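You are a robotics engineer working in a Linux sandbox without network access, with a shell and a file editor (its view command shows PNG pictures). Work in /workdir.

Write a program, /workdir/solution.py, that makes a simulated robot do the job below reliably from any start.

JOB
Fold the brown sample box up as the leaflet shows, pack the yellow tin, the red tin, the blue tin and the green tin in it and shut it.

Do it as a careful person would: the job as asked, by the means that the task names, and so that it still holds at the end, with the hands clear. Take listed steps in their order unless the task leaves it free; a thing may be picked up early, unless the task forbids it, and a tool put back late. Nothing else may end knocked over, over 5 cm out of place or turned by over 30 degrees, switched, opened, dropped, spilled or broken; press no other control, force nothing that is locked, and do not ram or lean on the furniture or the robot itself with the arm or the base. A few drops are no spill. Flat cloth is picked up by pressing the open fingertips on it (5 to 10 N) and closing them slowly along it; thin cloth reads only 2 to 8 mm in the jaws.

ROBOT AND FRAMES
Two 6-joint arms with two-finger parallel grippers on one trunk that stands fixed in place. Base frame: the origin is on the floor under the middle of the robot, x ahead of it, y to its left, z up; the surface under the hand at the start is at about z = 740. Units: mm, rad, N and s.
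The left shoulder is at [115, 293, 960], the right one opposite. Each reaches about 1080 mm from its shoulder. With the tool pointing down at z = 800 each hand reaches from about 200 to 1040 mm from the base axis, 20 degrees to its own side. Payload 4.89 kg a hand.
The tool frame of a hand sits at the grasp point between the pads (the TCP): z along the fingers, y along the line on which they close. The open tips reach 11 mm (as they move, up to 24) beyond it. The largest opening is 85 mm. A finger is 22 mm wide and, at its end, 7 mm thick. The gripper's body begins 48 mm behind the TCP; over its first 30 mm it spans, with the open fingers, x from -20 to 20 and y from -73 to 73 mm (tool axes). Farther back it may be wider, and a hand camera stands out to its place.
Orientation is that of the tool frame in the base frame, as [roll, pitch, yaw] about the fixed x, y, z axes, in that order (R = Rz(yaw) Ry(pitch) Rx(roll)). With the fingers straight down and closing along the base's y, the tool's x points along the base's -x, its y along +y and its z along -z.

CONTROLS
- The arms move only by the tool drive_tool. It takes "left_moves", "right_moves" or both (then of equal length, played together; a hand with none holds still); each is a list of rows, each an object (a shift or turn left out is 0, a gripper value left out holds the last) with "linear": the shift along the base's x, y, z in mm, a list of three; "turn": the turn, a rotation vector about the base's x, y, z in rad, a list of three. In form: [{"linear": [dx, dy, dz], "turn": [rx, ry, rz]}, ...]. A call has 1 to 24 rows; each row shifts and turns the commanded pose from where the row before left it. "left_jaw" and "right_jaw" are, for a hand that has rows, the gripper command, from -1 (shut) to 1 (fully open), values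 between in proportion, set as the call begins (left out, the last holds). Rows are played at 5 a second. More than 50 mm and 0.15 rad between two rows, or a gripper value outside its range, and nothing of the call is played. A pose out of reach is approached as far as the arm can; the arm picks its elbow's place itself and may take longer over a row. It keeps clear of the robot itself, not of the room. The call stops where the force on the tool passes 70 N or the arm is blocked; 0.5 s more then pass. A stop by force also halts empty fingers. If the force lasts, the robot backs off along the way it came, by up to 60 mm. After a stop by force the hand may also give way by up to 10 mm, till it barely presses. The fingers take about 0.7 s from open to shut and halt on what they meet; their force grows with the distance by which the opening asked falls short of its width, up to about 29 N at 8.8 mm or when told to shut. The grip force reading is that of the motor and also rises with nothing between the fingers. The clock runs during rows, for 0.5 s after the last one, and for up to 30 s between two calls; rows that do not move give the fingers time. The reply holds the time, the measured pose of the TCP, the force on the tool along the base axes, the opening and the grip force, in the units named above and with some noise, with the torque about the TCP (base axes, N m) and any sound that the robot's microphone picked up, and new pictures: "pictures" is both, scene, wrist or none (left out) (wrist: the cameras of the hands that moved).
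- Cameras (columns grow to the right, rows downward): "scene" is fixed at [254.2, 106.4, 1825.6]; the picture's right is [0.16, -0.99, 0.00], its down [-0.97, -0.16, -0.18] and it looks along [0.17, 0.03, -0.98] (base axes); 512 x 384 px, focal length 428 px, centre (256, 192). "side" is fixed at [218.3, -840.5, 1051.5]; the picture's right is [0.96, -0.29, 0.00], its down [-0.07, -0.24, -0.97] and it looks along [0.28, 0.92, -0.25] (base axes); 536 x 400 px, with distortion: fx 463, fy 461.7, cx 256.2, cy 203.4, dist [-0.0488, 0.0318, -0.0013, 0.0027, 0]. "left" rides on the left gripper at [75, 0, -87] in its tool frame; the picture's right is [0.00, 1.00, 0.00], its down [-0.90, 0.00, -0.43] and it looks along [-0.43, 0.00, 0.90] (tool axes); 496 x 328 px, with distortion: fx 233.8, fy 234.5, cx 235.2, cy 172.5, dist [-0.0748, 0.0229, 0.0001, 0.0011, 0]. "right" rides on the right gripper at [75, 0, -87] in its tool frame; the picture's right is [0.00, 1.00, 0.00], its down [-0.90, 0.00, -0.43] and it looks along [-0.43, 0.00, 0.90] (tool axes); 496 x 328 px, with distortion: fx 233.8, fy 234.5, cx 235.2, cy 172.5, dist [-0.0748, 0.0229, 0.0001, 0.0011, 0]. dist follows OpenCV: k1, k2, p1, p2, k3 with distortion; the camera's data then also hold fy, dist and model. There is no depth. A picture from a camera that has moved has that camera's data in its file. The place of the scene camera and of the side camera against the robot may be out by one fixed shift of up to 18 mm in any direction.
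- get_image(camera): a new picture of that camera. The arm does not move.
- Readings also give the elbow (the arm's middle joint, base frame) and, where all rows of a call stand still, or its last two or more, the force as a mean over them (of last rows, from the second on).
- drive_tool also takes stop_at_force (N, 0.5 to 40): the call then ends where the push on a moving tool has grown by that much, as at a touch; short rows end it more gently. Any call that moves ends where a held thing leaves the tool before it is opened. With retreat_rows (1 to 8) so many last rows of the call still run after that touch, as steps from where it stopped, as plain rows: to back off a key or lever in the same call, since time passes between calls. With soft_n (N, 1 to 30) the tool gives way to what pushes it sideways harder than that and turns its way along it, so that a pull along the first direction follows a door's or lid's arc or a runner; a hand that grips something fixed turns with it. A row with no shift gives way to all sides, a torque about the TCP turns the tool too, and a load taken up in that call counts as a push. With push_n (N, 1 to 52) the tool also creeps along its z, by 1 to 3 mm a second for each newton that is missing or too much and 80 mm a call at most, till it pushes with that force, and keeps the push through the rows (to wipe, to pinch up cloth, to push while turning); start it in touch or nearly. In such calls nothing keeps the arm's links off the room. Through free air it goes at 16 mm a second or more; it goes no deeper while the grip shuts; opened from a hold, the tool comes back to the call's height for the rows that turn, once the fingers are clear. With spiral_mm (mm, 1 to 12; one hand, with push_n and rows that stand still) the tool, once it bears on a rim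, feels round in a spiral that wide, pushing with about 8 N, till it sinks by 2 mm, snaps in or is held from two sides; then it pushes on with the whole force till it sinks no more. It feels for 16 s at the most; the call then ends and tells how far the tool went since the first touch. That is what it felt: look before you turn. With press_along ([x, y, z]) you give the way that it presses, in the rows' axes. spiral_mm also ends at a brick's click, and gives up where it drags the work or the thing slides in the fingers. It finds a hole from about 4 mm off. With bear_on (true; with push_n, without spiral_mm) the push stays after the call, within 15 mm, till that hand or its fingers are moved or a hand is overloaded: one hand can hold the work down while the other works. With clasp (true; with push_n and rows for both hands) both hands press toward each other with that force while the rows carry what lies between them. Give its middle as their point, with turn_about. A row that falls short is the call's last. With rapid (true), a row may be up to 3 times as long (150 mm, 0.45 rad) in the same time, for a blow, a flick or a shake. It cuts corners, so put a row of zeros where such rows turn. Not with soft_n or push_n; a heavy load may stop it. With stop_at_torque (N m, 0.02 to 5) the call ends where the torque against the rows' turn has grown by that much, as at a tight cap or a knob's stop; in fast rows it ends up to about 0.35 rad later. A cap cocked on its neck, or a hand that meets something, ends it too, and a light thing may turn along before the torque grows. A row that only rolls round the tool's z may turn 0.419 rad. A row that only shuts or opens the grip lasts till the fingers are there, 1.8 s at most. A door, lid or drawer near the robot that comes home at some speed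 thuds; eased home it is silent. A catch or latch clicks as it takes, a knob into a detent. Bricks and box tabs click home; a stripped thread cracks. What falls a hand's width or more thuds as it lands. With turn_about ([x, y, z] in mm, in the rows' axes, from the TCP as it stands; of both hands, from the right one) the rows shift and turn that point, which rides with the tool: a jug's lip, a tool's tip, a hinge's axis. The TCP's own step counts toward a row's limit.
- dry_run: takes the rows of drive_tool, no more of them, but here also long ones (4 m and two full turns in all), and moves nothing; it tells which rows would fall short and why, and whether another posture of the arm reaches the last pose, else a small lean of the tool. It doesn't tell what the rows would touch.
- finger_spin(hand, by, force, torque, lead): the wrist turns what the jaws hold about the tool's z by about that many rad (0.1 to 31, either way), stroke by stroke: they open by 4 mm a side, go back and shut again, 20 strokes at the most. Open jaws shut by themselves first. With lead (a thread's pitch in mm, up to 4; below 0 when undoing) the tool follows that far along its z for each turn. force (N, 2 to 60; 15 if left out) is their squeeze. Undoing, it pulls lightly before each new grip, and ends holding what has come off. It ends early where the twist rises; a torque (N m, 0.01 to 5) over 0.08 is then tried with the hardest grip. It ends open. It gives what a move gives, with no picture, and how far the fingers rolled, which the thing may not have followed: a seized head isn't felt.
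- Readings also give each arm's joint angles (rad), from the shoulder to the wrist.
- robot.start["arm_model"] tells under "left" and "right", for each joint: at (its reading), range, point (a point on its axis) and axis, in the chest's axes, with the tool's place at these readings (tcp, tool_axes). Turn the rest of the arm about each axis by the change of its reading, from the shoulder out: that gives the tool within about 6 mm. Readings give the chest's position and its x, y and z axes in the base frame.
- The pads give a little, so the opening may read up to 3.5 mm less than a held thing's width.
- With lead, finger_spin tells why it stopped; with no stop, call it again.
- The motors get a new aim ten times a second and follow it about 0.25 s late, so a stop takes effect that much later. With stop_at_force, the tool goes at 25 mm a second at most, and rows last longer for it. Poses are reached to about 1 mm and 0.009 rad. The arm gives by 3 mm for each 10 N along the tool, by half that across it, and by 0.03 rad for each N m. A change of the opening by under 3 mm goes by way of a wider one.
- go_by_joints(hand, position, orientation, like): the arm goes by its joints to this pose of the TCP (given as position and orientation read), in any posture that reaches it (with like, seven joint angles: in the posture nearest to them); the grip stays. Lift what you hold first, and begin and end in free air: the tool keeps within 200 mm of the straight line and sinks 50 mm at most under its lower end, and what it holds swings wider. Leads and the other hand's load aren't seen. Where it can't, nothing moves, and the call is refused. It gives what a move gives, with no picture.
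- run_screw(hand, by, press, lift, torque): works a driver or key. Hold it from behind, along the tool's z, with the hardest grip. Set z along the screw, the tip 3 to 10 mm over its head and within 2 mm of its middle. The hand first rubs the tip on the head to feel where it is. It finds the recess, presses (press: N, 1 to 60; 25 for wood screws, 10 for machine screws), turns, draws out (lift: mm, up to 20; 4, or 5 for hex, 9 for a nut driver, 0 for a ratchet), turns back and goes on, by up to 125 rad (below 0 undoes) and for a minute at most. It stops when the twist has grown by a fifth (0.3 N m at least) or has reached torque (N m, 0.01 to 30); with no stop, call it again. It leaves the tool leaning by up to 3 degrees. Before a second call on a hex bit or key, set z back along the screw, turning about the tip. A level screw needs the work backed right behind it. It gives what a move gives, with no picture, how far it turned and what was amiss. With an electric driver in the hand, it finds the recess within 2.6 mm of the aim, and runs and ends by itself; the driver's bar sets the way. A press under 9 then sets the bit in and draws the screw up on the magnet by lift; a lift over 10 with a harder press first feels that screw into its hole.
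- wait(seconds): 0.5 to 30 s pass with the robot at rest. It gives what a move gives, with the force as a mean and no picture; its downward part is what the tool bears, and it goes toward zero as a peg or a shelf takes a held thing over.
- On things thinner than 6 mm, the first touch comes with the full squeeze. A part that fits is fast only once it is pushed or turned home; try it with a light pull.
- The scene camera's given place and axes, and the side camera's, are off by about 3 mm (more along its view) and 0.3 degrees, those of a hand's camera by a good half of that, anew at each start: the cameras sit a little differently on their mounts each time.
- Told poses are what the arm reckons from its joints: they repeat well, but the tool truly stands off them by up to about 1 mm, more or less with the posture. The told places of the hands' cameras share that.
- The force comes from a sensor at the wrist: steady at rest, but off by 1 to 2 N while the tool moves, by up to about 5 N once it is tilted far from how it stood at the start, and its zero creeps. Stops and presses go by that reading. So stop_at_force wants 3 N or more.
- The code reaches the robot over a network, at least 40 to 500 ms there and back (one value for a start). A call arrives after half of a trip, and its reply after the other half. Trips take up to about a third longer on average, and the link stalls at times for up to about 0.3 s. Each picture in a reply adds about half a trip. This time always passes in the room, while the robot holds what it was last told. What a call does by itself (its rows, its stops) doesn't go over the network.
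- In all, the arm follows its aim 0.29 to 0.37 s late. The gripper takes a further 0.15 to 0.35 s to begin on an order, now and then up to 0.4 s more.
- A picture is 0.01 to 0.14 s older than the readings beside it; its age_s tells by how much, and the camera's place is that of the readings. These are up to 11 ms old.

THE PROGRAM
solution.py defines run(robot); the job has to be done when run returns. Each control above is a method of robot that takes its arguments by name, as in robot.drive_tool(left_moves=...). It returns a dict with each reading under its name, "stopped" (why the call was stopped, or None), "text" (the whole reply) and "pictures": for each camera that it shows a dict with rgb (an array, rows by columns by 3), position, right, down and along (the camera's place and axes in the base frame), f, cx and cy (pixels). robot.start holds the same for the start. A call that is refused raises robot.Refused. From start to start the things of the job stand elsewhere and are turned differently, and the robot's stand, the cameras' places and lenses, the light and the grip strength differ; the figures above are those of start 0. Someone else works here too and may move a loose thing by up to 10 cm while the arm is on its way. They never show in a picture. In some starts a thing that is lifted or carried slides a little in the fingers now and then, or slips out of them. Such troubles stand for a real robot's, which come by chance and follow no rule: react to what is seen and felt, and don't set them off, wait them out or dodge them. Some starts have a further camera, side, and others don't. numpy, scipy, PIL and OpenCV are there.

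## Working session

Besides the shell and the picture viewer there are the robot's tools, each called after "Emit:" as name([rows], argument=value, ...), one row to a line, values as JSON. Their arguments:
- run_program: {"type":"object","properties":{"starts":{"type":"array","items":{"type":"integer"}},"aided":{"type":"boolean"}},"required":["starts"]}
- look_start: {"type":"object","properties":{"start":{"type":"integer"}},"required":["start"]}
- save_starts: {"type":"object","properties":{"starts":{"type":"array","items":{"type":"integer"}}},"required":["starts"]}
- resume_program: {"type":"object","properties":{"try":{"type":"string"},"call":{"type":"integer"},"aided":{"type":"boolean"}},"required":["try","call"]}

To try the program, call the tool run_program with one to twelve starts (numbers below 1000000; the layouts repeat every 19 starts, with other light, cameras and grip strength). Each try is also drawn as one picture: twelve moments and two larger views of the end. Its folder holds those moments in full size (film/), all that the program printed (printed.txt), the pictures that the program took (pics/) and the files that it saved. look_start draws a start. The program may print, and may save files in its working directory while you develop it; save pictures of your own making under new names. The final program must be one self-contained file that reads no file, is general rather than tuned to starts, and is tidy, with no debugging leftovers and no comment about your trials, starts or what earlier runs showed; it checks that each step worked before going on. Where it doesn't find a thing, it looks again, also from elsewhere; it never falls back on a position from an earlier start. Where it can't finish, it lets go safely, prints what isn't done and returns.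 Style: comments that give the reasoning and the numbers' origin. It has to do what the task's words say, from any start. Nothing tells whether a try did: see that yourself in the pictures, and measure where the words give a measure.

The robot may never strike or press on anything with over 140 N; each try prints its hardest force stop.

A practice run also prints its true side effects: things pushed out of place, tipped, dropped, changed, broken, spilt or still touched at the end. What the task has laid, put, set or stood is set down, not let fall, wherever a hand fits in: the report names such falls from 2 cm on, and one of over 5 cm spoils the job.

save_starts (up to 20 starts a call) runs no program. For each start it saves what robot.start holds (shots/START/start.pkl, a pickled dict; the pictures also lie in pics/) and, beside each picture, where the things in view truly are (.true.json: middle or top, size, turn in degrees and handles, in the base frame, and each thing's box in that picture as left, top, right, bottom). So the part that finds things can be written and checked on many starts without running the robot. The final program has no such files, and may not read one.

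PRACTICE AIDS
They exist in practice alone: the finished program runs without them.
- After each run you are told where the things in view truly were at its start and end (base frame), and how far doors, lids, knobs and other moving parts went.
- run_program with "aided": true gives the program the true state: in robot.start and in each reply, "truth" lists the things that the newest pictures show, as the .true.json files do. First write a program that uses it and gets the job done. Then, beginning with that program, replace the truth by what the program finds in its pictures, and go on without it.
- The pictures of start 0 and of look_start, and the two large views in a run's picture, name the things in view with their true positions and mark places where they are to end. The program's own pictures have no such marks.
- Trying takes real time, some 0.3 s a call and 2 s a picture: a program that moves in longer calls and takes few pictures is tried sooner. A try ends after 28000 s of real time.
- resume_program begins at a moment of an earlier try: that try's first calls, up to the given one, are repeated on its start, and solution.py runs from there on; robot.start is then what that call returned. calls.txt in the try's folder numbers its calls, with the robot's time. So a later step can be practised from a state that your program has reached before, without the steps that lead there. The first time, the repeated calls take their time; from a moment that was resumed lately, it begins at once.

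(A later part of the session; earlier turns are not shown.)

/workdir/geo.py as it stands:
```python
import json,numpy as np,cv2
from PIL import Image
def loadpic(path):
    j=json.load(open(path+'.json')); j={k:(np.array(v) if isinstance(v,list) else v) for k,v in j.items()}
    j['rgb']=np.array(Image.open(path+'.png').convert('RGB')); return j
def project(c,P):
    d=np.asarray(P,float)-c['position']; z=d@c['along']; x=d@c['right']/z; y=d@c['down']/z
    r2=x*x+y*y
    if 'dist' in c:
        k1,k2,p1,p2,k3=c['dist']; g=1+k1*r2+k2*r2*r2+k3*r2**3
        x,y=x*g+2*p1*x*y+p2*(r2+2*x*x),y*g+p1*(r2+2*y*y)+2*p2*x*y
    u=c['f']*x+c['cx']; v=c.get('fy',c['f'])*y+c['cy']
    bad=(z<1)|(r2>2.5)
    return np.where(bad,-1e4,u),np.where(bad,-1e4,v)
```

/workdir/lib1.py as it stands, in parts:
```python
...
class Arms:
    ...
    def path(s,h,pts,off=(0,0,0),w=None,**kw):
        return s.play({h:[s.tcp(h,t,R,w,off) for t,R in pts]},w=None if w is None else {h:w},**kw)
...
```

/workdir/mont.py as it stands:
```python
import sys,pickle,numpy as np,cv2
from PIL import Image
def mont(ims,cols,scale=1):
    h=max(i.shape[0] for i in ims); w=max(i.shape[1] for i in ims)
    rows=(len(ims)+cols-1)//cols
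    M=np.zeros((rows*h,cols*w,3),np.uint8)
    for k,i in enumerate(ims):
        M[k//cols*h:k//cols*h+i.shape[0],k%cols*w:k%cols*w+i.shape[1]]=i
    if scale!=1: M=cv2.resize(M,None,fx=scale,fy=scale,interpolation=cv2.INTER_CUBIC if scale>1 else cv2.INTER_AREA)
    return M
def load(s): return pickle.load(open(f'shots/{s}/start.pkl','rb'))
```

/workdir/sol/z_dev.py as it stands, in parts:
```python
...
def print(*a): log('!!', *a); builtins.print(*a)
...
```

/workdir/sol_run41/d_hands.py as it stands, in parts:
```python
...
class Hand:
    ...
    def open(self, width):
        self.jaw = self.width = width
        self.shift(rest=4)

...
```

```bash
cd /workdir; cat sol/a_base.py sol/b_vision.py; cat tt.py
```

```text
"""Fold the sample box as its leaflet shows, pack the four tins and shut the lid.

One hand holds the card while the other folds. The box is found, and each fold is checked, by
fitting a hinged model of the card to its outline against the green mat. Lengths are in mm and
angles in degrees. The box frame has its origin on the mat under the middle of the box's floor,
X across the sides, Y toward the front wall and z up.
"""
import cv2
import numpy as np
from scipy.spatial.transform import Rotation

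TABLE = 740.0  # height of the mat in the base frame
UP = np.array([0.0, 0.0, 1.0])
DOWN = np.diag([-1.0, 1.0, -1.0])  # tool at yaw 0: fingers down, closing along y, camera toward -x


class Trouble(Exception):
    """A step did not work."""


class Lost(Trouble):
    """The box is not where it was."""


def turn(axis, degrees):
    return Rotation.from_rotvec(np.radians(degrees) * np.asarray(axis, float)).as_matrix()


def rx(degrees):
    return turn([1, 0, 0], degrees)


def rz(degrees):
    return turn(UP, degrees)


def cos(degrees):
    return np.cos(np.radians(degrees))


def sin(degrees):
    return np.sin(np.radians(degrees))


def heading(vector):
    return np.degrees(np.arctan2(vector[1], vector[0]))


def wrap(degrees, middle=0.0):
    return (degrees - middle + 180) % 360 - 180 + middle


class Frame:
    """A place and a turn on the mat."""

    def __init__(self, x, y, angle):
        self.x, self.y, self.angle = float(x), float(y), float(wrap(angle))
        self.origin = np.array([x, y, TABLE], float)
        self.axes = rz(angle)

    def out(self, points):
        return self.origin + np.asarray(points, float) @ self.axes.T

    def into(self, points):
        return (np.asarray(points, float) - self.origin) @ self.axes

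    def shifted(self, dx, dy):
        return Frame(*self.out([dx, dy, 0])[:2], self.angle)

    def gap(self, other):
        """How far a point of the box is displaced between the two frames, at the most."""
        return np.hypot(self.x - other.x, self.y - other.y) + 150 * abs(sin(wrap(self.angle - other.angle) / 2)) * 2


BASE = Frame(0, 0, 0)


# ---------------------------------------------------------------- the card

CARD = 2.6  # thickness; the creases lie in the card's middle plane


def mirrored(half):
    return half + [(-x, y) for x, y in reversed(half)]


def card_panels():
    """name: (parent, point on the crease, direction away from it, convex outline), as measured on the flat blank."""
    panels = {
        'floor': (None, None, None, mirrored([(86.5, -69), (86.5, 69)])),
        'front wall': ('floor', (0, 69), (0, 1), mirrored([(86.5, 69), (86.5, 117.4)])),
        'wall top': ('front wall', (0, 117.4), (0, 1), mirrored([(83, 117.4), (83, 124)])),
        'inner wall': ('wall top', (0, 124), (0, 1), mirrored([(83, 124), (80, 170)])),
        'back wall': ('floor', (0, -69), (0, -1), mirrored([(86.5, -117), (86.5, -69)])),
        'lid': ('back wall', (0, -117), (0, -1), mirrored([(82, -245), (82, -117)])),
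        'flap': ('lid', (0, -245), (0, -1), mirrored([(66, -285), (77, -245)])),
    }
    for s in (1, -1):
        for name, parent, point, out, outline in [
            ('side', 'floor', (86.5, 0), (1, 0), [(86.5, -66), (134.5, -66), (134.5, 66), (86.5, 66)]),
            ('front ear', ('side', s), (0, 66), (0, 1), [(89, 66), (132, 66), (132, 107), (121, 126), (89, 126)]),
            ('back ear', ('side', s), (0, -66), (0, -1), [(89, -66), (132, -66), (132, -101), (121, -121), (89, -121)]),
            ('tab', 'inner wall', (0, 170), (0, 1), [(29, 170), (66, 170), (63, 173.5), (32, 173.5)]),
            ('wing', 'lid', (82, 0), (1, 0), [(82, -124), (93, -127), (104, -135), (114, -149), (121.5, -167),
                                               (121.5, -223), (82, -238)]),
        ]:
            panels[name, s] = (parent, (s * point[0], point[1]), (s * out[0], out[1]), [(s * x, y) for x, y in outline])
    return panels


PANELS = card_panels()
BACK_CREASE = np.array([0, -69, CARD / 2])


def card_shape(folds, tipped=False):
    """The corners of both faces of each panel in the box frame, for the given crease angles.

    A tipped box lies on its back wall and lid, with the floor raised about its back crease.
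    """
    placed, shape = {}, []
    for name, (parent, point, out, outline) in PANELS.items():
        if parent is None:
            axes = rx(folds['back wall'] if tipped else 0.0)
            shift = BACK_CREASE - axes @ BACK_CREASE
        else:
            point = np.array([*point, CARD / 2])
            fold = turn([out[1], -out[0], 0], folds.get(name, 0.0))
            axes, shift = placed[parent]
            axes, shift = axes @ fold, shift + axes @ (point - fold @ point)
        placed[name] = axes, shift
        shape.append(np.array([(x, y, z) for z in (0, CARD) for x, y in outline]) @ axes.T + shift)
    return shape


# ---------------------------------------------------------------- pictures

class Picture:
    """A picture with its camera, and with how card-like or mat-like each pixel is."""

    def __init__(self, data, name, mount=(0, 0, 0)):
        self.name = name
        self.data = data
        self.axes = np.array([data['right'], data['down'], data['along']], float)
        self.place = np.array(data['position'], float) + np.asarray(mount) @ self.axes
        self.rgb = cv2.GaussianBlur(np.asarray(data['rgb'], np.float32), (0, 0), 0.7)
        red, green, blue = np.moveaxis(self.rgb, 2, 0)
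        self.redness = red - green  # changes in proportion across an edge, so it places the edge
        # Ratios do not depend on the light's strength, and taken against the mat's own not on its colour either.
        # Red to green is then 0.14 for grey things and 0.21 for card; red to blue is 0.1 and 0.26, less in glare.
        greenish = (self.redness < -0.03 * (red + green + 20)) & (blue - green < -0.4 * self.redness) & (blue < 235)  # not the arms' blue caps
        to_green, to_blue = [(red - other) / (red + other + 20) for other in (green, blue)]
        to_green -= np.median(np.append(to_green[greenish], -0.13))
        to_blue -= np.median(np.append(to_blue[greenish], -0.04))
        brightness = self.rgb.mean(2)
        self.mat = (to_green < 0.075) & (to_blue > -0.07) & (blue < 235)
        self.card = (to_green > 0.12) & (to_blue > 0.215 - brightness / 2500) & (brightness > 26)
        self.likeness = self.card.astype(np.float32) - self.mat

    def pixels(self, points, mount=(0, 0, 0)):
        """Where base-frame points show, as array indices (column, row); far outside if out of view."""
        local = (points - self.place) @ self.axes.T - mount
        depth = np.maximum(local[..., 2], 1.0)
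        x, y = local[..., 0] / depth, local[..., 1] / depth
        r2 = x * x + y * y
        k1, k2, p1, p2, k3 = self.data.get('dist', np.zeros(5))
        within = np.minimum(r2, 2.5)  # the lens model holds within the picture alone
        gain = 1 + within * (k1 + within * (k2 + within * k3)) + 2 * (p1 * y + p2 * x) * (r2 < 2.5)
        u = self.data['f'] * (x * gain + p2 * within) + self.data['cx']
        v = self.data.get('fy', self.data['f']) * (y * gain + p1 * within) + self.data['cy']
        return np.clip(np.stack([u, v], -1) - 0.5, -3000, 3000)

    def top_view(self, image, middle, half, cell, z=0.0):
        """The image laid on the level plane z above the mat: rows run along x, columns along y."""
        steps = [np.arange(-(h // cell), h // cell + 1) * cell for h in np.broadcast_to(half, 2)]
        x, y = np.meshgrid(middle[0] + steps[0], middle[1] + steps[1], indexing='ij')
        return sample(image, self.pixels(np.stack([x, y, np.full(x.shape, TABLE + z)], -1)))


def sample(image, pixels):
    """The image's values at a 2-D array of pixels; 0 outside it."""
    return cv2.remap(image.astype(np.float32), pixels.astype(np.float32), None, cv2.INTER_LINEAR)


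def fill(size, polygons):
    mask = np.zeros(size, np.uint8)
    for corners in polygons:
        cv2.fillConvexPoly(mask, cv2.convexHull(np.round(corners * 16).astype(np.int32)), 1, shift=4)
    return mask


def search_box(picture, shape, guess, reach, turns, cell=4):
    """The frame near the guess in which the box's outline has card inside and mat round it."""
    half = 340  # the flat blank reaches 293 from its origin
    view = picture.top_view(picture.likeness, guess.origin, reach + half, cell)
    size = 2 * (half // cell) + 1
    best = (-np.inf, guess)
    for angle in guess.angle + np.asarray(turns):
        shadows = []
        for corners in shape:  # raised panels hide the part of the mat that lies behind them
            ray = Frame(guess.x, guess.y, angle).out(corners) - picture.place
            on_mat = picture.place + ray * (TABLE - picture.place[2]) / np.minimum(ray[:, 2:], -30)
            shadows.append((on_mat - guess.origin)[:, 1::-1] / cell + size // 2)
        inside = fill((size, size), shadows)
        ring = cv2.dilate(inside, np.ones((9, 9))) - inside
        rim = inside - cv2.erode(inside, np.ones((9, 9)))
        score = cv2.matchTemplate(view, (0.15 * inside + rim - 1.15 * ring).astype(np.float32), cv2.TM_CCORR)
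        i, j = np.unravel_index(score.argmax(), score.shape)
        if score[i, j] > best[0]:
            best = (score[i, j], Frame(guess.x + (i - score.shape[0] // 2) * cell,
                                       guess.y + (j - score.shape[1] // 2) * cell, angle))
    return best[1]


def search_fold(pictures, frame, folds, tipped, name):
    """The angle of one crease at which the box's outline agrees best with the pictures."""
    def agreement(angle):
        shape = card_shape({**folds, name: angle}, tipped)
        return sum(p.likeness[fill(p.mat.shape, [p.pixels(frame.out(c)) for c in shape]) > 0].sum() for p in pictures)

    # Of angles that look alike, as when the panel shows against other card, the expected one is kept.
    expected = folds.get(name, 0.0)
    return max(expected + np.arange(-120, 61, 5.0), key=lambda a: agreement(a) - 4 * abs(a - expected) if a > -25 else -np.inf)


def outline_edges(picture, frame, shape, width):
    """Points of the box's outline and the card's edge found within width pixels of each.

    Gives each point as two corners (indices) and a share between them, its outward direction in
    the picture and the edge's pixel; last comes the number of points that the picture can judge.
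    """
    pixels = [picture.pixels(frame.out(corners)) for corners in shape]
    covered = fill(picture.mat.shape, pixels)
    first, second, share, start = [], [], [], 0
    for corners in pixels:
        hull = cv2.convexHull(corners.astype(np.float32), clockwise=False, returnPoints=False)[:, 0]
        for a, b in zip(hull, np.roll(hull, -1)):
            count = int(min(np.linalg.norm(corners[b] - corners[a]), 400) / 4)
            first += [start + a] * count
            second += [start + b] * count
            share += list((np.arange(count) + 0.5) / max(count, 1))
        start += len(corners)
    first, second, share = np.array(first, int), np.array(second, int), np.array(share)[:, None]
    corners, pixels = frame.out(np.vstack(shape)), np.vstack(pixels)
    at = picture.pixels(corners[first] * (1 - share) + corners[second] * share)
    along = pixels[second] - pixels[first]
    outward = along[:, ::-1] * [1, -1] / np.linalg.norm(along, axis=1, keepdims=True)

    steps = np.arange(-width - 3, width + 3.1, 0.5)
    line = at[:, None] + outward[:, None] * steps[:, None]
    height, breadth = covered.shape
    in_view = ((at > 4) & (at < [breadth - 5, height - 5])).all(1)
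    exposed = in_view & (sample(covered, line[:, (steps > 1.9) & (steps < 5.1)]).max(1) < 0.3)
    redness, likeness = sample(picture.redness, line), sample(picture.likeness, line)
    # An edge has card 3 pixels inside and mat 3 pixels outside; it lies where the redness falls fastest.
    fall = (redness[:, 4:-8] - redness[:, 8:-4]) * ((likeness[:, :-12] > 0.5) & (likeness[:, 12:] < -0.5))
    peak = (fall * (1 - 0.3 * np.abs(steps[6:-6]) / width)).argmax(1)
    weight = np.maximum(fall - 0.5 * fall.max(1, keepdims=True), 0) * (np.abs(np.arange(fall.shape[1]) - peak[:, None]) < 5)
    found = exposed & (weight.sum(1) > 0)
    offset = (weight @ steps[6:-6]) / (weight.sum(1) + 1e-9)
    # Mat inside the outline speaks against it. Card outside it says little, as wood has the same colour.
    inside, outside = likeness[:, np.abs(np.abs(steps) - 3) < 0.1].T
    counts = exposed * np.maximum(found | (inside < -0.5), 0.25 * (np.minimum(inside, outside) > 0.5))
    edge = at + outward * offset[:, None]
    return first[found], second[found], share[found], outward[found], edge[found], counts.sum()


class Fit:
    """The box's frame, the named crease angles and the named cameras' shifts that suit the pictures best."""

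    def __init__(self, pictures, frame, folds, tipped=False, creases=(), cameras=()):
        self.creases, self.cameras, self.tipped = list(creases), list(cameras), tipped
        self.folds = dict(folds)
        start = np.array([frame.x, frame.y, frame.angle] + [folds.get(c, 0.0) for c in creases] + [0.0] * 3 * len(cameras))
        # What the pictures leave open stays as it was thought to be. A hand camera sits within about
        # 2 mm of its told place, the scene camera within 18.
        spread = np.array([30, 30, 10] + [20] * len(creases) + [12 if c == 'scene' else 2 for c in cameras for _ in 'xyz'], float)
        values = start.copy()
        for width in (14, 8, 5, 3, 3):
            shape = self.take(values)
            edges = [outline_edges(picture, self.frame, shape, width) for picture in pictures]
            for _ in range(2):
                misses = self.misses(values, pictures, edges)
                slopes = np.array([self.misses(values + d, pictures, edges) - misses
                                   for d in 0.1 * np.eye(len(values))]).T / 0.1
                weight = 1 / (1 + (misses / (width / 4)) ** 2) ** 2
                normal = slopes.T @ (slopes * weight[:, None]) + np.diag(spread ** -2)
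                values = values - np.linalg.solve(normal, slopes.T @ (weight * misses) + (values - start) / spread ** 2)
        self.hits = int((np.abs(self.misses(values, pictures, edges)) < 2).sum())
        self.share = self.hits / max(sum(e[-1] for e in edges), 1)
        doubt = np.sqrt(np.diag(np.linalg.inv(normal)))  # for an error of one pixel at each point
        self.doubt = dict(zip(self.creases, doubt[3:]))
        self.sharp = self.hits > 40 and doubt[:2].max() < 1.0

    def good(self, expected):
        """A box that seems to have left its expected frame needs the better proof."""
        return self.sharp and self.share > (0.6 if self.frame.gap(expected) < 12 else 0.75)

    def take(self, values):
        self.frame = Frame(*values[:3])
        self.folds.update(zip(self.creases, values[3:]))
        self.mounts = dict(zip(self.cameras, values[3 + len(self.creases):].reshape(-1, 3)))
        return card_shape(self.folds, self.tipped)

    def misses(self, values, pictures, edges):
        corners = np.vstack(self.take(values))
        corners = self.frame.out(corners)
        misses = []
        for picture, (first, second, share, outward, edge, _) in zip(pictures, edges):
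            at = picture.pixels(corners[first] * (1 - share) + corners[second] * share, self.mounts.get(picture.name, np.zeros(3)))
            misses.append(((at - edge) * outward).sum(1))
        return np.concatenate(misses)
# tin finder test on saved looks + start shots
import glob,pickle,sys,json,re,numpy as np
from multiprocessing import Pool
exec(open('sol/a_base.py').read()+open('sol/b_vision.py').read()+open(sys.argv[1] if len(sys.argv)>1 else 'sol/c_things.py').read())
from geo import loadpic
def one(f):
    out=[]
    if f.endswith('.pkl'):
        d=pickle.load(open(f,'rb')); n=int(re.findall(r'look(\d+)',f)[0]); data,name,m=d['pics'][0]; T={k:v for k,v in d['T'].items() if k.endswith(' tin') and v['at']>=n-1}
    else:
        data=loadpic(f[:-10]); name='x'; m=(0,0,0); T={t['name']:t for t in json.load(open(f))['things'] if t['name'].endswith(' tin')}
    p=Picture(data,name,m)
    for c in TIN_HUES:
        s,pl=find_tin(p,c,np.array([480,-50]),np.array([320,520]))
        t=T.get(c+' tin'); tol=30 if 'scene' in f or name=='scene' else 7
        if t is not None:
            e=np.linalg.norm(np.array(t['centre'][:2])-pl[:2]); px=p.pixels(np.array(t['centre'])+[0,0,10.])
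            if e<tol: out.append((c,'hit',s,f,t['centre'][2],e))
            else: out.append((c,'false',s,f,0,0)); out.append((c,'miss',0,f,0,0))
        else: out.append((c,'false',s,f,0,0))
    return out
fs=sorted(glob.glob('shots/*/pics/000_scene.true.json')+glob.glob('shots/*/pics/000_left.true.json'))+sorted(glob.glob('runs/03[2-9]*/look*.pkl'))[::3]+sorted(glob.glob('runs/032_start29/look3[2-9]*.pkl')+glob.glob('runs/032_start36/look3[0-5]*.pkl'))
with Pool(8) as P: R=sum(P.map(one,fs),[])
for c in TIN_HUES:
    h=sorted((r[2],r[3]) for r in R if r[0]==c and r[1]=='hit'); f=sorted((r[2],r[3]) for r in R if r[0]==c and r[1]=='false')
    print(c,'hits',len(h),np.percentile([x[0] for x in h],[5,10,25,50]).round(2),'miss',sum(r[0]==c and r[1]=='miss' for r in R),'false top',[(round(float(a),2),b[-22:]) for a,b in f[-3:]])
    print('   inbox',[round(float(r[2]),2) for r in R if r[0]==c and r[1]=='hit' and r[4]<753.5],'starts',np.sort([round(float(r[2]),2) for r in R if r[0]==c and r[1]=='hit' and 'shots' in r[3]])[:8])
```

```bash
cd /workdir; cat sol/d_hands.py sol/z_dev.py; cat geo.py | head -60; ls runs/042_start101/pics | head -50
```

```text
# ---------------------------------------------------------------- the hands

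def tool(yaw=0.0, lean=0.0):
    """Fingers down, turned by yaw, with the wrist leaning toward +Y.

    At yaw 0 the jaws close along Y and the camera is toward -X; at yaw -90 the camera is toward +Y.
    """
    return rx(-lean) @ rz(yaw) @ DOWN


def tip_reach(width):
    """How far the fingertips reach past the TCP: they swing on 57 mm links, from 11 mm when open to 24 when shut."""
    return 24 - 57.15 + np.sqrt(57.15 ** 2 - (width / 2 - 5.5) ** 2)


class Arms:
    """Both hands and the robot's last reply. Paths and readings are in the frame self.box."""

    def __init__(self, robot):
        self.robot, self.reply, self.box = robot, robot.start, BASE
        self.clicks = 0  # heard so far; only the inner wall's two tabs click
        self.left, self.right = Hand(self, 'left', 1), Hand(self, 'right', -1)

    def other(self, hand):
        return self.right if hand is self.left else self.left

    def drive(self, paths, step=45.0, rest=0, **options):
        """Plays each hand's poses, in rows of at most step mm, then rest still rows. Tells whether a touch ended it."""
        paths = {hand: hand.in_rows(path, step) for hand, path in paths.items()}
        count = max(len(path) for path in paths.values()) + rest
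        paths = {hand: path + path[-1:] * (count - len(path)) for hand, path in paths.items()}
        for first in range(0, count, 24):
            call = {}
            for hand, path in paths.items():
                call[hand.name + '_moves'] = [hand.row_to(pose) for pose in path[first:first + 24]]
                call[hand.name + '_jaw'] = hand.jaw / 42.5 - 1
            self.note(self.robot.drive_tool(**call, **options))
            stopped = self.reply['stopped'] or ('out of reach' if 'out of reach' in self.reply['text'] else None)
            if not stopped:
                continue
            for hand in paths:
                hand.sync()
            if 'held thing left' in stopped:  # card that both fingers touched has sprung away: go on from here
                gaps = [max(hand.rows_apart(hand.pose, path[k], step) for hand, path in paths.items())
                        for k in range(first, min(first + 24, count))]
                nearest = first + int(np.argmin(gaps))
                return self.drive({hand: path[nearest:] for hand, path in paths.items()}, step, **options)
            if 'stop_at_force' in options and 'limit' not in stopped and stopped != 'out of reach':
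                return True
            raise Trouble(stopped)
        return False

    def wait(self, seconds):
        self.note(self.robot.wait(seconds=seconds))

    def note(self, reply):
        self.reply = reply
        self.clicks += reply['text'].count('click')


class Hand:
    """One arm. A point is (place of the fingertips, tool axes); a pose is the same for the TCP in the base frame."""

    def __init__(self, arms, name, side):
        self.arms, self.name, self.side = arms, name, side
        self.foot = np.array(arms.reply['arm_model'][name]['point'][0][:2])  # the arm's upright first axis
        self.jaw = self.width = min(self.read('width'), 85.0)  # the opening asked for, and the one the fingers have
        self.zero = np.zeros(3)
        self.pressing = None  # the spot on which the hand holds the box down
        self.sync()

    def read(self, what):
        return self.arms.reply[f'{self.name}_{what}']

    def sync(self):
        """Takes the measured pose for the commanded one."""
        self.pose = np.array(self.read('position'), float), Rotation.from_euler('xyz', self.read('orientation')).as_matrix()

    def tip(self):
        along = Rotation.from_euler('xyz', self.read('orientation')).as_matrix()[:, 2]
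        return self.arms.box.into(self.read('position') + along * tip_reach(self.read('width')))

    def force(self):
        return (self.read('ft_force') - self.zero) @ self.arms.box.axes

    def tare(self):
        self.zero = np.array(self.read('ft_force'))

    def reach(self, points):
        """How far base-frame points lie within the ring, 330 to 870 mm from its foot, where the upright tool works well."""
        radius = np.linalg.norm(points[..., :2] - self.foot, axis=-1)
        return np.minimum(radius - 330, 870 - radius)

    def mid_yaw(self, place):
        """The yaw at which the last joint is in the middle of its +-175 degrees; the wrist is 133 off the arm's plane."""
        out = place[:2] - self.foot
        return heading(out) + self.side * np.degrees(np.arcsin(min(133 / np.linalg.norm(out), 1)))

    def possible_yaw(self, yaw, tip):
        """The yaw nearest to the given one that the last joint allows there, with 7 degrees to spare."""
        middle = self.mid_yaw(self.arms.box.out(tip)) - self.arms.box.angle
        return middle + np.clip(wrap(yaw - middle), -168, 168)

    @staticmethod
    def rows_apart(a, b, step):
        return max(np.linalg.norm(b[0] - a[0]) / step, Rotation.from_matrix(b[1] @ a[1].T).magnitude() / 0.145)

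    def in_rows(self, path, step):
        poses = []
        for a, b in zip([self.pose] + path, path):
            count = max(int(np.ceil(self.rows_apart(a, b, step) - 1e-6)), 1)
            swing = Rotation.from_matrix(b[1] @ a[1].T).as_rotvec()
            poses += [(a[0] + (b[0] - a[0]) * share, Rotation.from_rotvec(swing * share).as_matrix() @ a[1])
                      for share in np.arange(1, count + 1) / count]
        return poses

    def row_to(self, pose):
        row = {'linear': np.round(pose[0] - self.pose[0], 4).tolist(),
               'turn': np.round(Rotation.from_matrix(pose[1] @ self.pose[1].T).as_rotvec(), 6).tolist()}
        self.pose = pose
        return row

    def poses(self, points, corner=(0, 0), frame=None, width=None):
        """corner is the spot of the fingertips, in the tool's x and y, that goes through the points."""
        frame = frame or self.arms.box
        return [(frame.out(tip - axes @ [*corner, tip_reach(width or self.width)]), frame.axes @ axes) for tip, axes in points]

    def move(self, points, width=None, **options):
        if width is not None:
            self.jaw = self.width = width
        return self.arms.drive({self: self.poses(points)}, **options)

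    def shift(self, x=0.0, y=0.0, z=0.0, **options):
        return self.arms.drive({self: [(self.pose[0] + self.arms.box.axes @ [x, y, z], self.pose[1])]}, **options)

    def open(self, width):
        self.jaw = self.width = width
        self.shift(rest=4)

    def pinch(self, least, most, what):
        """Shuts the jaws and checks that they hold something of the right thickness."""
        self.jaw = 0.0
        self.shift(rest=5)
        self.check_grip(least, most, what)
        self.width = self.read('width')

    def check_grip(self, least, most, what):
        if not least <= self.read('width') <= most:
            raise Trouble(f"the {self.name} hand does not hold the {what}: its jaws read {self.read('width')} mm")

    def route(self, tip, axes, over, frame=None):
        """Poses up to the height over, across and down to the point, turning the way that the last joint allows."""
        ends = []
        for place, turned in (self.pose, *self.poses([(tip, axes)], frame=frame)):
            tip = place + turned[:, 2] * tip_reach(self.width)
            across = np.cross(-UP, turned[:, 2])
            lean = across / max(np.linalg.norm(across), 1e-9) * np.arccos(np.clip(-turned[2, 2], -1, 1))
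            yaw = heading((Rotation.from_rotvec(-lean).as_matrix() @ turned @ DOWN)[:, 0])
            ends.append(np.array([*tip, *lean, wrap(yaw, self.mid_yaw(place - 220 * turned[:, 2]))]))
        high = [np.array([*end[:2], max(end[2], TABLE + over), *end[3:]]) for end in ends]
        count = 1 + int(max(np.linalg.norm(high[1][:3] - high[0][:3]) / 44, np.linalg.norm((high[1] - high[0])[3:] * [1, 1, 1, np.pi / 180]) / 0.14))
        stations = list(np.linspace(*high, count + 1)) + ends[1:]
        return self.poses([(s[:3] - BASE.origin, Rotation.from_rotvec(s[3:6]).as_matrix() @ tool(s[6])) for s in stations], frame=BASE)

    def travel(self, tip, axes, over, width=None, frame=None):
        self.lift_off()
        if width is not None:
            self.jaw = self.width = width
        self.arms.drive({self: self.route(tip, axes, over, frame)}, rest=1)
        self.sync()

    def touch(self, depth, what, step=1.5):
        """Comes down slowly till the fingers, or what they hold, bear on something."""
        self.tare()
        if not self.shift(z=-depth, step=step, stop_at_force=5):
            raise Trouble(f'the {self.name} hand does not feel the {what}')

    def press(self, spot, force):
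        """Keeps pressing on what lies just under the fingers."""
        self.touch(18, 'card')
        self.pressing = spot
        self.shift(rest=3, push_n=force, bear_on=True, press_along=[0, 0, -1])
        self.sync()

    def lift_off(self):
        """Ends a press. The commanded pose lies some 10 mm under the measured one then, by the arm's give."""
        if self.pressing:
            self.pressing = None
            self.shift(z=24, step=8, rest=1)
            self.sync()


class Flap:
    """A panel that lies flat on the mat and is folded up by the narrow side of the fingertips.

    crease is the point of the crease where the work is done, out the direction to the free edge.
    """

    def __init__(self, hand, crease, out, length, axes):
        self.hand, self.length, self.axes = hand, length, axes
        self.crease, self.out = np.array([*crease, 0.0]), np.array([*out, 0.0])

    def point(self, u, z):
        """The fingers' side (11 from their middle) at u from the crease."""
        return self.crease + self.out * (11 + u) + z * UP, self.axes

    def round_crease(self, radius, angle):
        """The fingers' corner against the panel's underside, which is half the card's thickness off the crease."""
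        return self.point(radius * cos(angle) + CARD / 2 * sin(angle), radius * sin(angle) + CARD / 2 * (1 - cos(angle)))

    def push(self):
        return self.hand.force() @ self.out

    def pry(self, start, angle):
        """Lifts the free edge from the start angle by friction: the fingers press on it toward the crease and swing up."""
        hand = self.hand
        start = start if start > 6 else 0
        hand.move([self.point(self.length + 8, z) for z in (12, 6, 4)], step=25, rest=2)
        hand.tare()
        if not hand.shift(z=-8, step=0.6, stop_at_force=3):
            raise Trouble('no mat beside the edge to be lifted')
        self.crease[2] = hand.tip()[2]
        if self.crease[2] > 2.2:
            raise Trouble('the fingers came down on the card, not beside it')
        hand.shift(z=1)
        # The tips skim 0.3 over the mat: pressed on it they would stick. A fresh crease takes 4 N at the edge,
        # and the fingers' friction is about 0.5, so they must press with over 8 N. The arm gives 0.4 mm a newton.
        edge = self.length * cos(start)
        u = edge - 3
        hand.move([self.point(self.length + 4, 0.3), self.point(u, 0.3)], step=3, rest=2)
        while self.push() < 10.5:
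            u -= max(0.8, (12 - self.push()) / 2.5)
            if u < edge - 15:
                raise Trouble('the edge to be lifted is not there')
            hand.move([self.point(u, 0.3)], rest=2)
        edge = (hand.tip() - self.crease) @ self.out - 11
        radius, self.length = min(u, edge - 4.5) / cos(start), edge / cos(start)

        def swing(angles):
            hand.move([(tip - radius * sin(start) * UP, axes) for tip, axes in (self.round_crease(radius, a) for a in angles)], rest=2)
            return np.linalg.norm(hand.force()) > 2.5

        reached = start + 28
        lifted = swing(start + np.array([2, 6, 12, 20, 28]))
        if lifted and angle > reached + 8:
            lifted, reached = swing(np.linspace(reached + 8, angle, 4)), angle
        clear = self.length + 6
        hand.move([self.point(clear * cos(a), clear * sin(a)) for a in np.linspace(reached, 10, 4)] + [self.point(clear, 3)], step=15)
        if not lifted:
            raise Trouble('the edge slipped off the fingers')

    def fold(self, angle, radius, seconds, along):
        """Goes under the lifted panel, along mm farther in Y, pushes it over to the angle and holds it there."""
        self.crease[1] += along
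        length = self.length
        self.hand.move([self.point(length + 6, 3)], step=25)
        self.hand.move([self.point(length * u, z) for u, z in ((0.88, 3), (0.72, 0.3 * length), (0.5, 0.48 * length))], step=6)
        self.hand.move([self.round_crease(radius, a) for a in [*range(90, angle, 10), angle]], step=8)
        self.hand.arms.wait(seconds)
        self.hand.move([self.round_crease(radius, a) for a in range(angle - 10, 99, -15)] + [self.point(5, length + 20)], step=14)


# ---- development wrapper (not part of the final program)
import inspect, pickle, base64, builtins, traceback, time as _time
np.set_printoptions(precision=1, suppress=True, linewidth=200)
_log = open('log.txt', 'w')
def log(*a): _log.write(' '.join(str(x) for x in a) + '\n'); _log.flush()
def print(*a): log('!!', *a); builtins.print(*a)
SHORT={'left side':'S+','right side':'S-','left front ear':'fe+','right front ear':'fe-','front wall':'FW','wall top':'WT','inner wall':'IW','left back ear':'be+','right back ear':'be-','back wall':'BW','lid':'Lid','left lid wing':'w+','right lid wing':'w-','lid flap':'Fl'}
def short(k): return {'side':'S','front ear':'fe','back ear':'be','wing':'w'}[k[0]]+'+-'[k[1]<0] if isinstance(k,tuple) else SHORT.get(k,SHORT.get('lid '+k))
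class Spy:
    def __init__(s, robot): s.r=robot; s.start=robot.start; s.Refused=robot.Refused; s.n=0; s.job=None; s.T={}; s.t=0
    def where(s):
        f=[x for x in inspect.stack(0)[2:] if x.function not in('drive','move','shift','<lambda>','attempt','run','<module>','wait','picture','<listcomp>','go')]
        return '/'.join('%s:%d'%(x.function,x.lineno) if k==0 else x.function for k,x in enumerate(f[:2]))
    def truth(s,r):
        T=r.get('truth')
        if not T: return
        for t in (T['things'] if isinstance(T,dict) else T): s.T[t['name'].replace('brown sample box ','')]=dict(t,at=s.n)
    def told(s):
        o=[]; b=s.T.get('brown sample box')
        if b and b['at']>=s.n-1:
            c=np.array(b['centre']); 
            if b['tilt']>5: c=c-rz(b['yaw']+180)@(BACK_CREASE+rx(b['tilt'])@[0,69,0])
            o.append('err %s %.0f tilt %s;'%(s.job.box.into(c)[:2],wrap(b['yaw']+180-s.job.box.angle),b['tilt']))
        return ' '.join(o+['%s %.0f'%(v,s.T[k]['now']) for k,v in SHORT.items() if k in s.T and s.T[k]['at']>=s.n-1 and abs(s.T[k]['now'])>.7])
    def drive_tool(s,**k):
        s.n+=1; r=s.r.drive_tool(**k); j=s.job; j.reply=r; s.t=r['time']
        hs=[h for h in j.hands if h.name+'_moves' in k]
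        snd=[l for l in r['text'].split('\n') if not l.startswith(('left','right','chest','time','stopped','stops so')) or 'out of reach' in l]
        st=str(r['stopped'] or '')
        log('#%d t%.0f %s'%(s.n,r['time'],s.where()),*['|%s %s F%s w%.1f'%(h.name[0],h.tip(),h.force().round().astype(int),h.read('width')) for h in hs],*['o%s'%h.force().round().astype(int) for h in j.hands if h not in hs and h.pressing],
            ('touch' if 'changed by' in st else 'left-tool' if 'held thing' in st else 'STOP '+st[:200]) if st else '',' '.join(snd)[:250])
        return r
    def wait(s,**k): s.n+=1; r=s.r.wait(**k); s.t=r['time']; return r
    def get_image(s,**k):
        s.n+=1; r=s.r.get_image(**k); s.truth(r); s.t=r.get('time',s.t); return r
    def side(s,tag=''):
        if 'side' in s.start['pictures'] or RESUME:
            try: s.get_image(camera='side'); log('  T #%d'%s.n,tag,s.told())
            except Exception as e: log('no side',e)
_fit=Job.fit
def fit(self,pictures,creases=()):
    f=_fit(self,pictures,creases); old=self.box; self.box=f.frame; sp=self.robot
    log('  L #%d %s'%(sp.n,pictures[0].name),'(%.1f %.1f %.1f) gap %.1f n%d %.2f'%(f.frame.x,f.frame.y,f.frame.angle,f.frame.gap(old),f.hits,f.share),'' if f.good(old) else 'BAD','tipped'*f.tipped,*['%s=%.0f~%.0f'%(short(c),f.folds[c],f.doubt[c]) for c in creases],'| T',sp.told())
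    pickle.dump(dict(pics=[(p.data,p.name,self.mounts.get(p.name,(0,0,0))) for p in pictures],box=(old.x,old.y,old.angle),folds=self.folds,tipped=self.tipped,creases=creases,T=sp.T),open('look%03d.pkl'%sp.n,'wb'))
    self.box=old
    return f
Job.fit=fit
_tins=Job.tins_in
def tins_in(self,picture,middle,half):
    t=_tins(self,picture,middle,half); sp=self.robot
    log('  tins #%d %s'%(sp.n,picture.name),*['%s %s err %s'%(c,self.box.into(p)[:2],(np.array(sp.T[c+' tin']['centre'])-p) if c+' tin' in sp.T else '') for c,p in t.items()])
    return t
Job.tins_in=tins_in
def run(robot):
    sp=Spy(robot); job=Job(sp); sp.job=job; skip=0
    if RESUME:
        st=pickle.loads(base64.b64decode(RESUME)); skip=st['k']; job.box=Frame(*st['box']); job.mat=Mat.__new__(Mat); job.mat.distance=cv2.imdecode(st['mat'],0)-60.; job.mat.widest=st['widest']
        for a in('folds','tipped','mounts','packed'): setattr(job,a,st[a])
        for h in job.hands: h.pose,h.jaw,h.width,h.pressing,h.zero=st[h.name]
        job.first_side=lambda:st['first']
    first=[0]; fs=job.first_side
    def first_side(): first[0]=fs(); return first[0]
    job.first_side=first_side
    try:
        for k,(name,step) in enumerate(job.steps()):
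            if k<skip: continue
            if k>=STOP: break
            log('== %d %s (call %d, t %.0f)'%(k,name,sp.n,sp.t))
            if job.mat is not None:
                st=dict(k=k,first=first[0],box=(job.box.x,job.box.y,job.box.angle),mat=cv2.imencode('.png',np.clip(job.mat.distance+60,0,255).astype(np.uint8))[1],widest=job.mat.widest,**{a:getattr(job,a) for a in('folds','tipped','mounts','packed')},**{h.name:(h.pose,h.jaw,h.width,h.pressing,h.zero) for h in job.hands})
                pickle.dump(st,open('state%02d.pkl'%k,'wb'))
            if k==1 and job.mat: log('mounts',job.mounts,'widest',job.mat.widest)
            ok=job.attempt(name,step)
            if SIDE and k>0 or not ok: sp.side()
            if not ok: print('Not done:',name); return
        job.stand_by(*job.hands,away=300); print('done' if STOP>30 else 'stopped early')
    except Exception:
        print(traceback.format_exc())
import json,numpy as np,cv2
from PIL import Image
def loadpic(path):
    j=json.load(open(path+'.json')); j={k:(np.array(v) if isinstance(v,list) else v) for k,v in j.items()}
    j['rgb']=np.array(Image.open(path+'.png').convert('RGB')); return j
def project(c,P):
    d=np.asarray(P,float)-c['position']; z=d@c['along']; x=d@c['right']/z; y=d@c['down']/z
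    r2=x*x+y*y
    if 'dist' in c:
        k1,k2,p1,p2,k3=c['dist']; g=1+k1*r2+k2*r2*r2+k3*r2**3
        x,y=x*g+2*p1*x*y+p2*(r2+2*x*x),y*g+p1*(r2+2*y*y)+2*p2*x*y
    u=c['f']*x+c['cx']; v=c.get('fy',c['f'])*y+c['cy']
    bad=(z<1)|(r2>2.5)
    return np.where(bad,-1e4,u),np.where(bad,-1e4,v)
000_left.json
000_left.png
000_right.json
000_right.png
000_scene.json
000_scene.png
000_side.json
000_side.png
002_scene.json
002_scene.png
004_left.json
004_left.png
007_left.json
007_left.png
012_left.json
012_left.png
018_left.json
018_left.png
021_left.json
021_left.png
022_scene.json
022_scene.png
025_left.json
025_left.png
027_left.json
027_left.png
030_left.json
030_left.png
035_left.json
035_left.png
041_left.json
041_left.png
044_left.json
044_left.png
045_scene.json
045_scene.png
047_left.json
047_left.png
050_left.json
050_left.png
055_left.json
055_left.png
061_left.json
061_left.png
064_left.json
064_left.png
065_scene.json
065_scene.png
068_left.json
068_left.png
```

```bash
cd /workdir; cat extra_carry.py; cat show.py; head -40 runs/042_start101/log.txt; ls runs/042_start101 runs/041_start11
```

```text
_tm=Job.tin_miss
def tin_miss(self,colour,spot,top=TIN_TOP):
    p=self.picture('left'); score,place=find_tin(p,colour,self.box.out([*spot,0]),50,top); sp=self.robot
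    log('  miss #%d %s %.2f'%(sp.n,colour,score),spot-self.box.into(place)[:2],'T',(np.array([*spot,0])-self.box.into(sp.T[colour+' tin']['centre'])) if colour+' tin' in sp.T else '')
    return spot - self.box.into(place)[:2] if score > 0.65 else np.full(2, np.inf)
Job.tin_miss=tin_miss
def steps(self):
    sp=self.robot; sp.truth(sp.start); b=sp.T['brown sample box']; self.box=Frame(*b['centre'][:2],0)
    self.stand_by(self.right,away=330)
    def carry(colour,spot):
        hand=self.left; low,lean=self.take_tin(colour); axes=tool(-90,-lean); h=low+58
        hand.travel(np.array([0,0,h]),axes,h); self.tin_miss(colour,np.zeros(2),TIN_TOP+61); hand.check_grip(*TIN_GRIP,'tin')
        hand.travel(np.array([*spot,h]),axes,h); hand.move([(np.array([*spot,low+28]),axes)],step=20,rest=2)
        self.set_tin_down(colour,spot,low); hand.open(50); hand.shift(z=60,step=30,rest=2); self.tin_miss(colour,np.array(spot))
    for c,sl in zip(TIN_HUES,[(32,-28),(-32,-28),(32,22),(-32,22)]): yield 'carry '+c, lambda:carry(c,sl)
    s=1 if b['centre'][0]<470 else -1
    yield 'green to mat', lambda:carry('green',(s*190,0))
    yield 'green back', lambda:carry('green',(-32,22))
Job.steps=steps
# usage: show.py run cols scale pat[:x0,y0,x1,y1] ...
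import sys,glob,re
from mont import *
run=sorted(glob.glob('runs/%03d_*'%int(sys.argv[1].split('.')[0])))[0] if sys.argv[1].isdigit() else sys.argv[1]
ims=[]
for a in sys.argv[4:]:
    pat,_,crop=a.partition(':')
    fs=sorted(glob.glob(f'{run}/film/*.png')) if pat=='film' else sorted(f for f in glob.glob(f'{run}/pics/*.png')+glob.glob(f'{run}/film/*.png')+glob.glob(f'{run}/*.png') if re.search(pat,f.split('/')[-1]))
    for f in fs:
        if f.endswith('film.png'): continue
        i=np.array(Image.open(f).convert('RGB'))
        if crop: x0,y0,x1,y1=map(int,crop.split(',')); i=i[y0:y1,x0:x1]
        s=float(sys.argv[3]); i=cv2.resize(i,None,fx=s,fy=s,interpolation=cv2.INTER_CUBIC if s>1 else cv2.INTER_AREA)
        cv2.putText(i,f.split('/')[-1][:-4],(2,12),0,.45,(255,0,0),1); ims.append(i)
M=mont(ims,min(len(ims),int(sys.argv[2]))); Image.fromarray(M).save('v/a.png'); print(len(ims),M.shape)
#1 t4 stand_by:772/steps |r [ -12.8 -330.3  150.7] F[0 0 0] w85.1  
== 0 carry yellow (call 1, t 4)
  tins #2 scene yellow [-87.5 317. ] err [-3.5  4.  14. ] red [-17.  315.5] err [-4.   5.5 14. ] blue [ 47.5 285.5] err [-4.5  4.5 14. ] green [118.  285.5] err [-4.   4.5 14. ]
#3 t8 travel:532/take_tin |l [-86.9 317.2 100. ] F[0 0 0] w56.2  
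  tins #4 left yellow [-90.5 320. ] err [-0.5  1.  14. ] red [-18.5 318.5] err [-2.5  2.5 14. ]
#5 t10 take_tin:1162/carry |l [-91.3 319.5  33.7] F[0 0 0] w56.2  
  miss #6 yellow 0.94 [0. 0.] T [  0.5  -1.  -14. ]
#7 t13 take_tin:1168/carry |l [-90.8 319.6  10.9] F[-1  0  0] w56.2  
#8 t16 pinch:506/take_tin |l [-90.8 319.6   8.3] F[0 0 0] w40.0  
#9 t19 travel:532/carry |l [-1.3 -0.6 68.8] F[0 0 0] w40.0  
  miss #10 yellow 0.77 [3. 3.] T [  2.   0. -75.]
#11 t22 travel:532/carry |l [ 32.9 -27.5  69. ] F[0 0 0] w40.0  
#12 t23 carry:1393/_run_code |l [ 31.9 -28.1  39.2] F[ 0 -1  0] w40.0  
#13 t28 touch:538/set_tin_down |l [ 31.9 -28.4   7.3] F[0 0 1] w40.0 touch 
  miss #14 yellow 0.80 [1.5 1.5] T [  1.  -1. -13.]
#15 t31 open:501/carry |l [ 31.7 -28.4   8.7] F[0 0 0] w50.3  
#16 t33 carry:1394/_run_code |l [ 31.6 -28.2  68.6] F[0 0 0] w50.3  
  miss #17 yellow 0.43 [27.  19.5] T [  1.  -1. -13.]
== 1 carry red (call 17, t 33)
  tins #18 scene
#19 t39 travel:532/seek_tin |l [-52.7 359.  259.9] F[0 0 0] w50.3  
  tins #20 left red [-20. 320.] err [-1.  1. 14.] blue [ 44.5 288.5] err [-1.5  1.5 14. ] green [116.5 288.5] err [-2.5  1.5 14. ]
#21 t42 travel:532/take_tin |l [-19.1 320.3  99.7] F[0 0 0] w56.2  
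  tins #22 left red [-20. 320.] err [-1.  1. 14.] blue [ 44.5 288.5] err [-1.5  1.5 14. ]
#23 t45 take_tin:1162/carry |l [-20.9 320.4  34.4] F[0 0 0] w56.2  
  miss #24 red 0.94 [0. 0.] T [  1.  -1. -14.]
#25 t48 take_tin:1168/carry |l [-20.1 320.1  11.2] F[0 0 0] w56.2  
#26 t50 pinch:506/take_tin |l [-20.2 320.1   8.5] F[0 0 0] w39.6  
#27 t54 travel:532/carry |l [-0.6 -0.4 69.1] F[ 0  1 -1] w39.6  
  miss #28 red 0.80 [3. 3.] T [  1.   0. -75.]
#29 t56 travel:532/carry |l [-32.  -27.7  69. ] F[ 1  0 -1] w39.6  
#30 t58 carry:1393/_run_code |l [-31.7 -27.9  39.3] F[0 0 0] w39.6  
#31 t62 touch:538/set_tin_down |l [-31.7 -28.1   7.3] F[0 0 1] w39.6 touch 
  miss #32 red 0.81 [1.5 1.5] T [  0.   0. -13.]
#33 t65 open:501/carry |l [-31.7 -28.1   9. ] F[-1  0  0] w50.3  
#34 t67 carry:1394/_run_code |l [-31.8 -28.   69.2] F[0 0 0] w50.3  
  miss #35 red 0.96 [0.  1.5] T [  0.   0. -13.]
== 2 carry blue (call 35, t 67)
  tins #36 scene blue [ 47.5 285.5] err [-4.5  4.5 14. ] green [118.  285.5] err [-4.   4.5 14. ]
#37 t72 travel:532/take_tin |l [ 47.4 285.8 100. ] F[0 0 0] w56.2  
runs/041_start11:
calls.txt
film
film.png
log.txt
look018.pkl
look019.pkl
look023.pkl
look027.pkl
look043.pkl
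look049.pkl
look053.pkl
look069.pkl
look074.pkl
look078.pkl
look088.pkl
look097.pkl
look115.pkl
look125.pkl
look150.pkl
look153.pkl
look160.pkl
look163.pkl
look167.pkl
look176.pkl
look181.pkl
look185.pkl
look195.pkl
look200.pkl
look210.pkl
look214.pkl
look218.pkl
look235.pkl
look241.pkl
look245.pkl
look263.pkl
look279.pkl
look285.pkl
look291.pkl
look299.pkl
look306.pkl
look315.pkl
look330.pkl
look337.pkl
look346.pkl
look353.pkl
look364.pkl
look371.pkl
look375.pkl
look394.pkl
pics
printed.txt
solution.py
state01.pkl
state02.pkl
state03.pkl
state04.pkl
state05.pkl
state06.pkl
state07.pkl
state08.pkl
state09.pkl
state10.pkl
state11.pkl
state12.pkl
state13.pkl
state14.pkl
state15.pkl
state16.pkl
state17.pkl
state18.pkl
state19.pkl
state20.pkl
state21.pkl

runs/042_start101:
calls.txt
film
film.png
log.txt
pics
printed.txt
solution.py
```

```bash
cd /workdir; grep -H "miss #" runs/042_*/log.txt | awk '$5<0.75{print $1,$3,$4,$5}' | sed 's/runs.042_//;s/.log.txt//' | tr '\n' ';'; python - <<'E'
from mont import *
fs=['runs/042_start101/pics/018_left.png','runs/042_start105/pics/018_left.png','runs/042_start108/pics/018_left.png','runs/042_start100/pics/012_left.png']
import os
ims=[np.array(Image.open(f).convert('RGB')) for f in fs if os.path.exists(f)]
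print(len(ims))
Image.fromarray(mont(ims,2)).save('v/a.png')
E
```

```text
start100: #10 yellow 0.59;start100: #86 green 0.64;start101: #17 yellow 0.43;start101: #84 green 0.71;start101: #100 green 0.74;start104: #58 green 0.20;start105: #17 yellow 0.43;start105: #54 green 0.11;start105: #64 green 0.70;start105: #68 green 0.71;start105: #82 green 0.74;start105: #100 green 0.71;start105: #104 green 0.73;start106: #86 green 0.57;start107: #88 green 0.72;start108: #17 yellow 0.47;start108: #92 green 0.66;start109: #108 green 0.46;2
```

View /workdir/v/a.png

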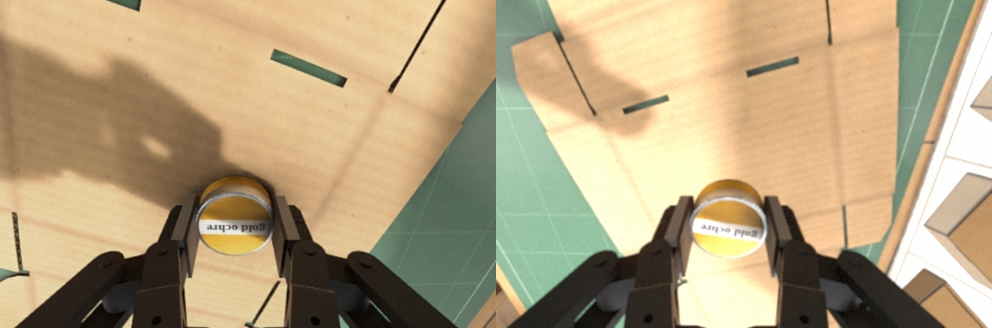

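```bash
cd /workdir; cat > tset.py <<'E'
# builds a labelled set of tin pictures from logs: (picture path, kind, colour, true base xyz top)
import glob,re,json,numpy as np
def images(run):
    """call number -> picture path, by order"""
    calls=[l for l in open(run+'/calls.txt')]
    return calls
if __name__=='__main__':
    print(''.join(images('runs/042_start101')[:14]))
E
python tset.py; cat runs/042_start101/pics/021_left.json; ls runs | tail -30 | tr '\n' ' '
```

```text
1 3.7 s drive_tool
2 4.0 s get_image
3 7.8 s drive_tool
4 8.1 s get_image
5 10.5 s drive_tool
6 10.8 s get_image
7 13.0 s drive_tool
8 15.8 s drive_tool
9 19.2 s drive_tool
10 19.6 s get_image
11 21.5 s drive_tool
12 23.3 s drive_tool
13 27.9 s drive_tool
14 28.2 s get_image

{"position": [512.9, -62.8, 916.3], "right": [1.0, 0.0054, -0.0024], "down": [0.0059, -0.9012, 0.4334], "along": [0.0002, -0.4334, -0.9012], "f": 233.8, "cx": 235.2, "cy": 172.5, "fy": 234.5, "dist": [-0.0748, 0.0229, 0.0001, 0.0011, 0], "model": "radial", "age_s": 0.015}035_start8 035_start9 036_start1 036_start4 037_start4 038_start15 039_start15 040_start15 041_start11 041_start13 041_start16 041_start18 041_start23 041_start24 041_start25 041_start28 041_start31 041_start40 041_start45 041_start52 042_start100 042_start101 042_start102 042_start103 042_start104 042_start105 042_start106 042_start107 042_start108 042_start109 
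```

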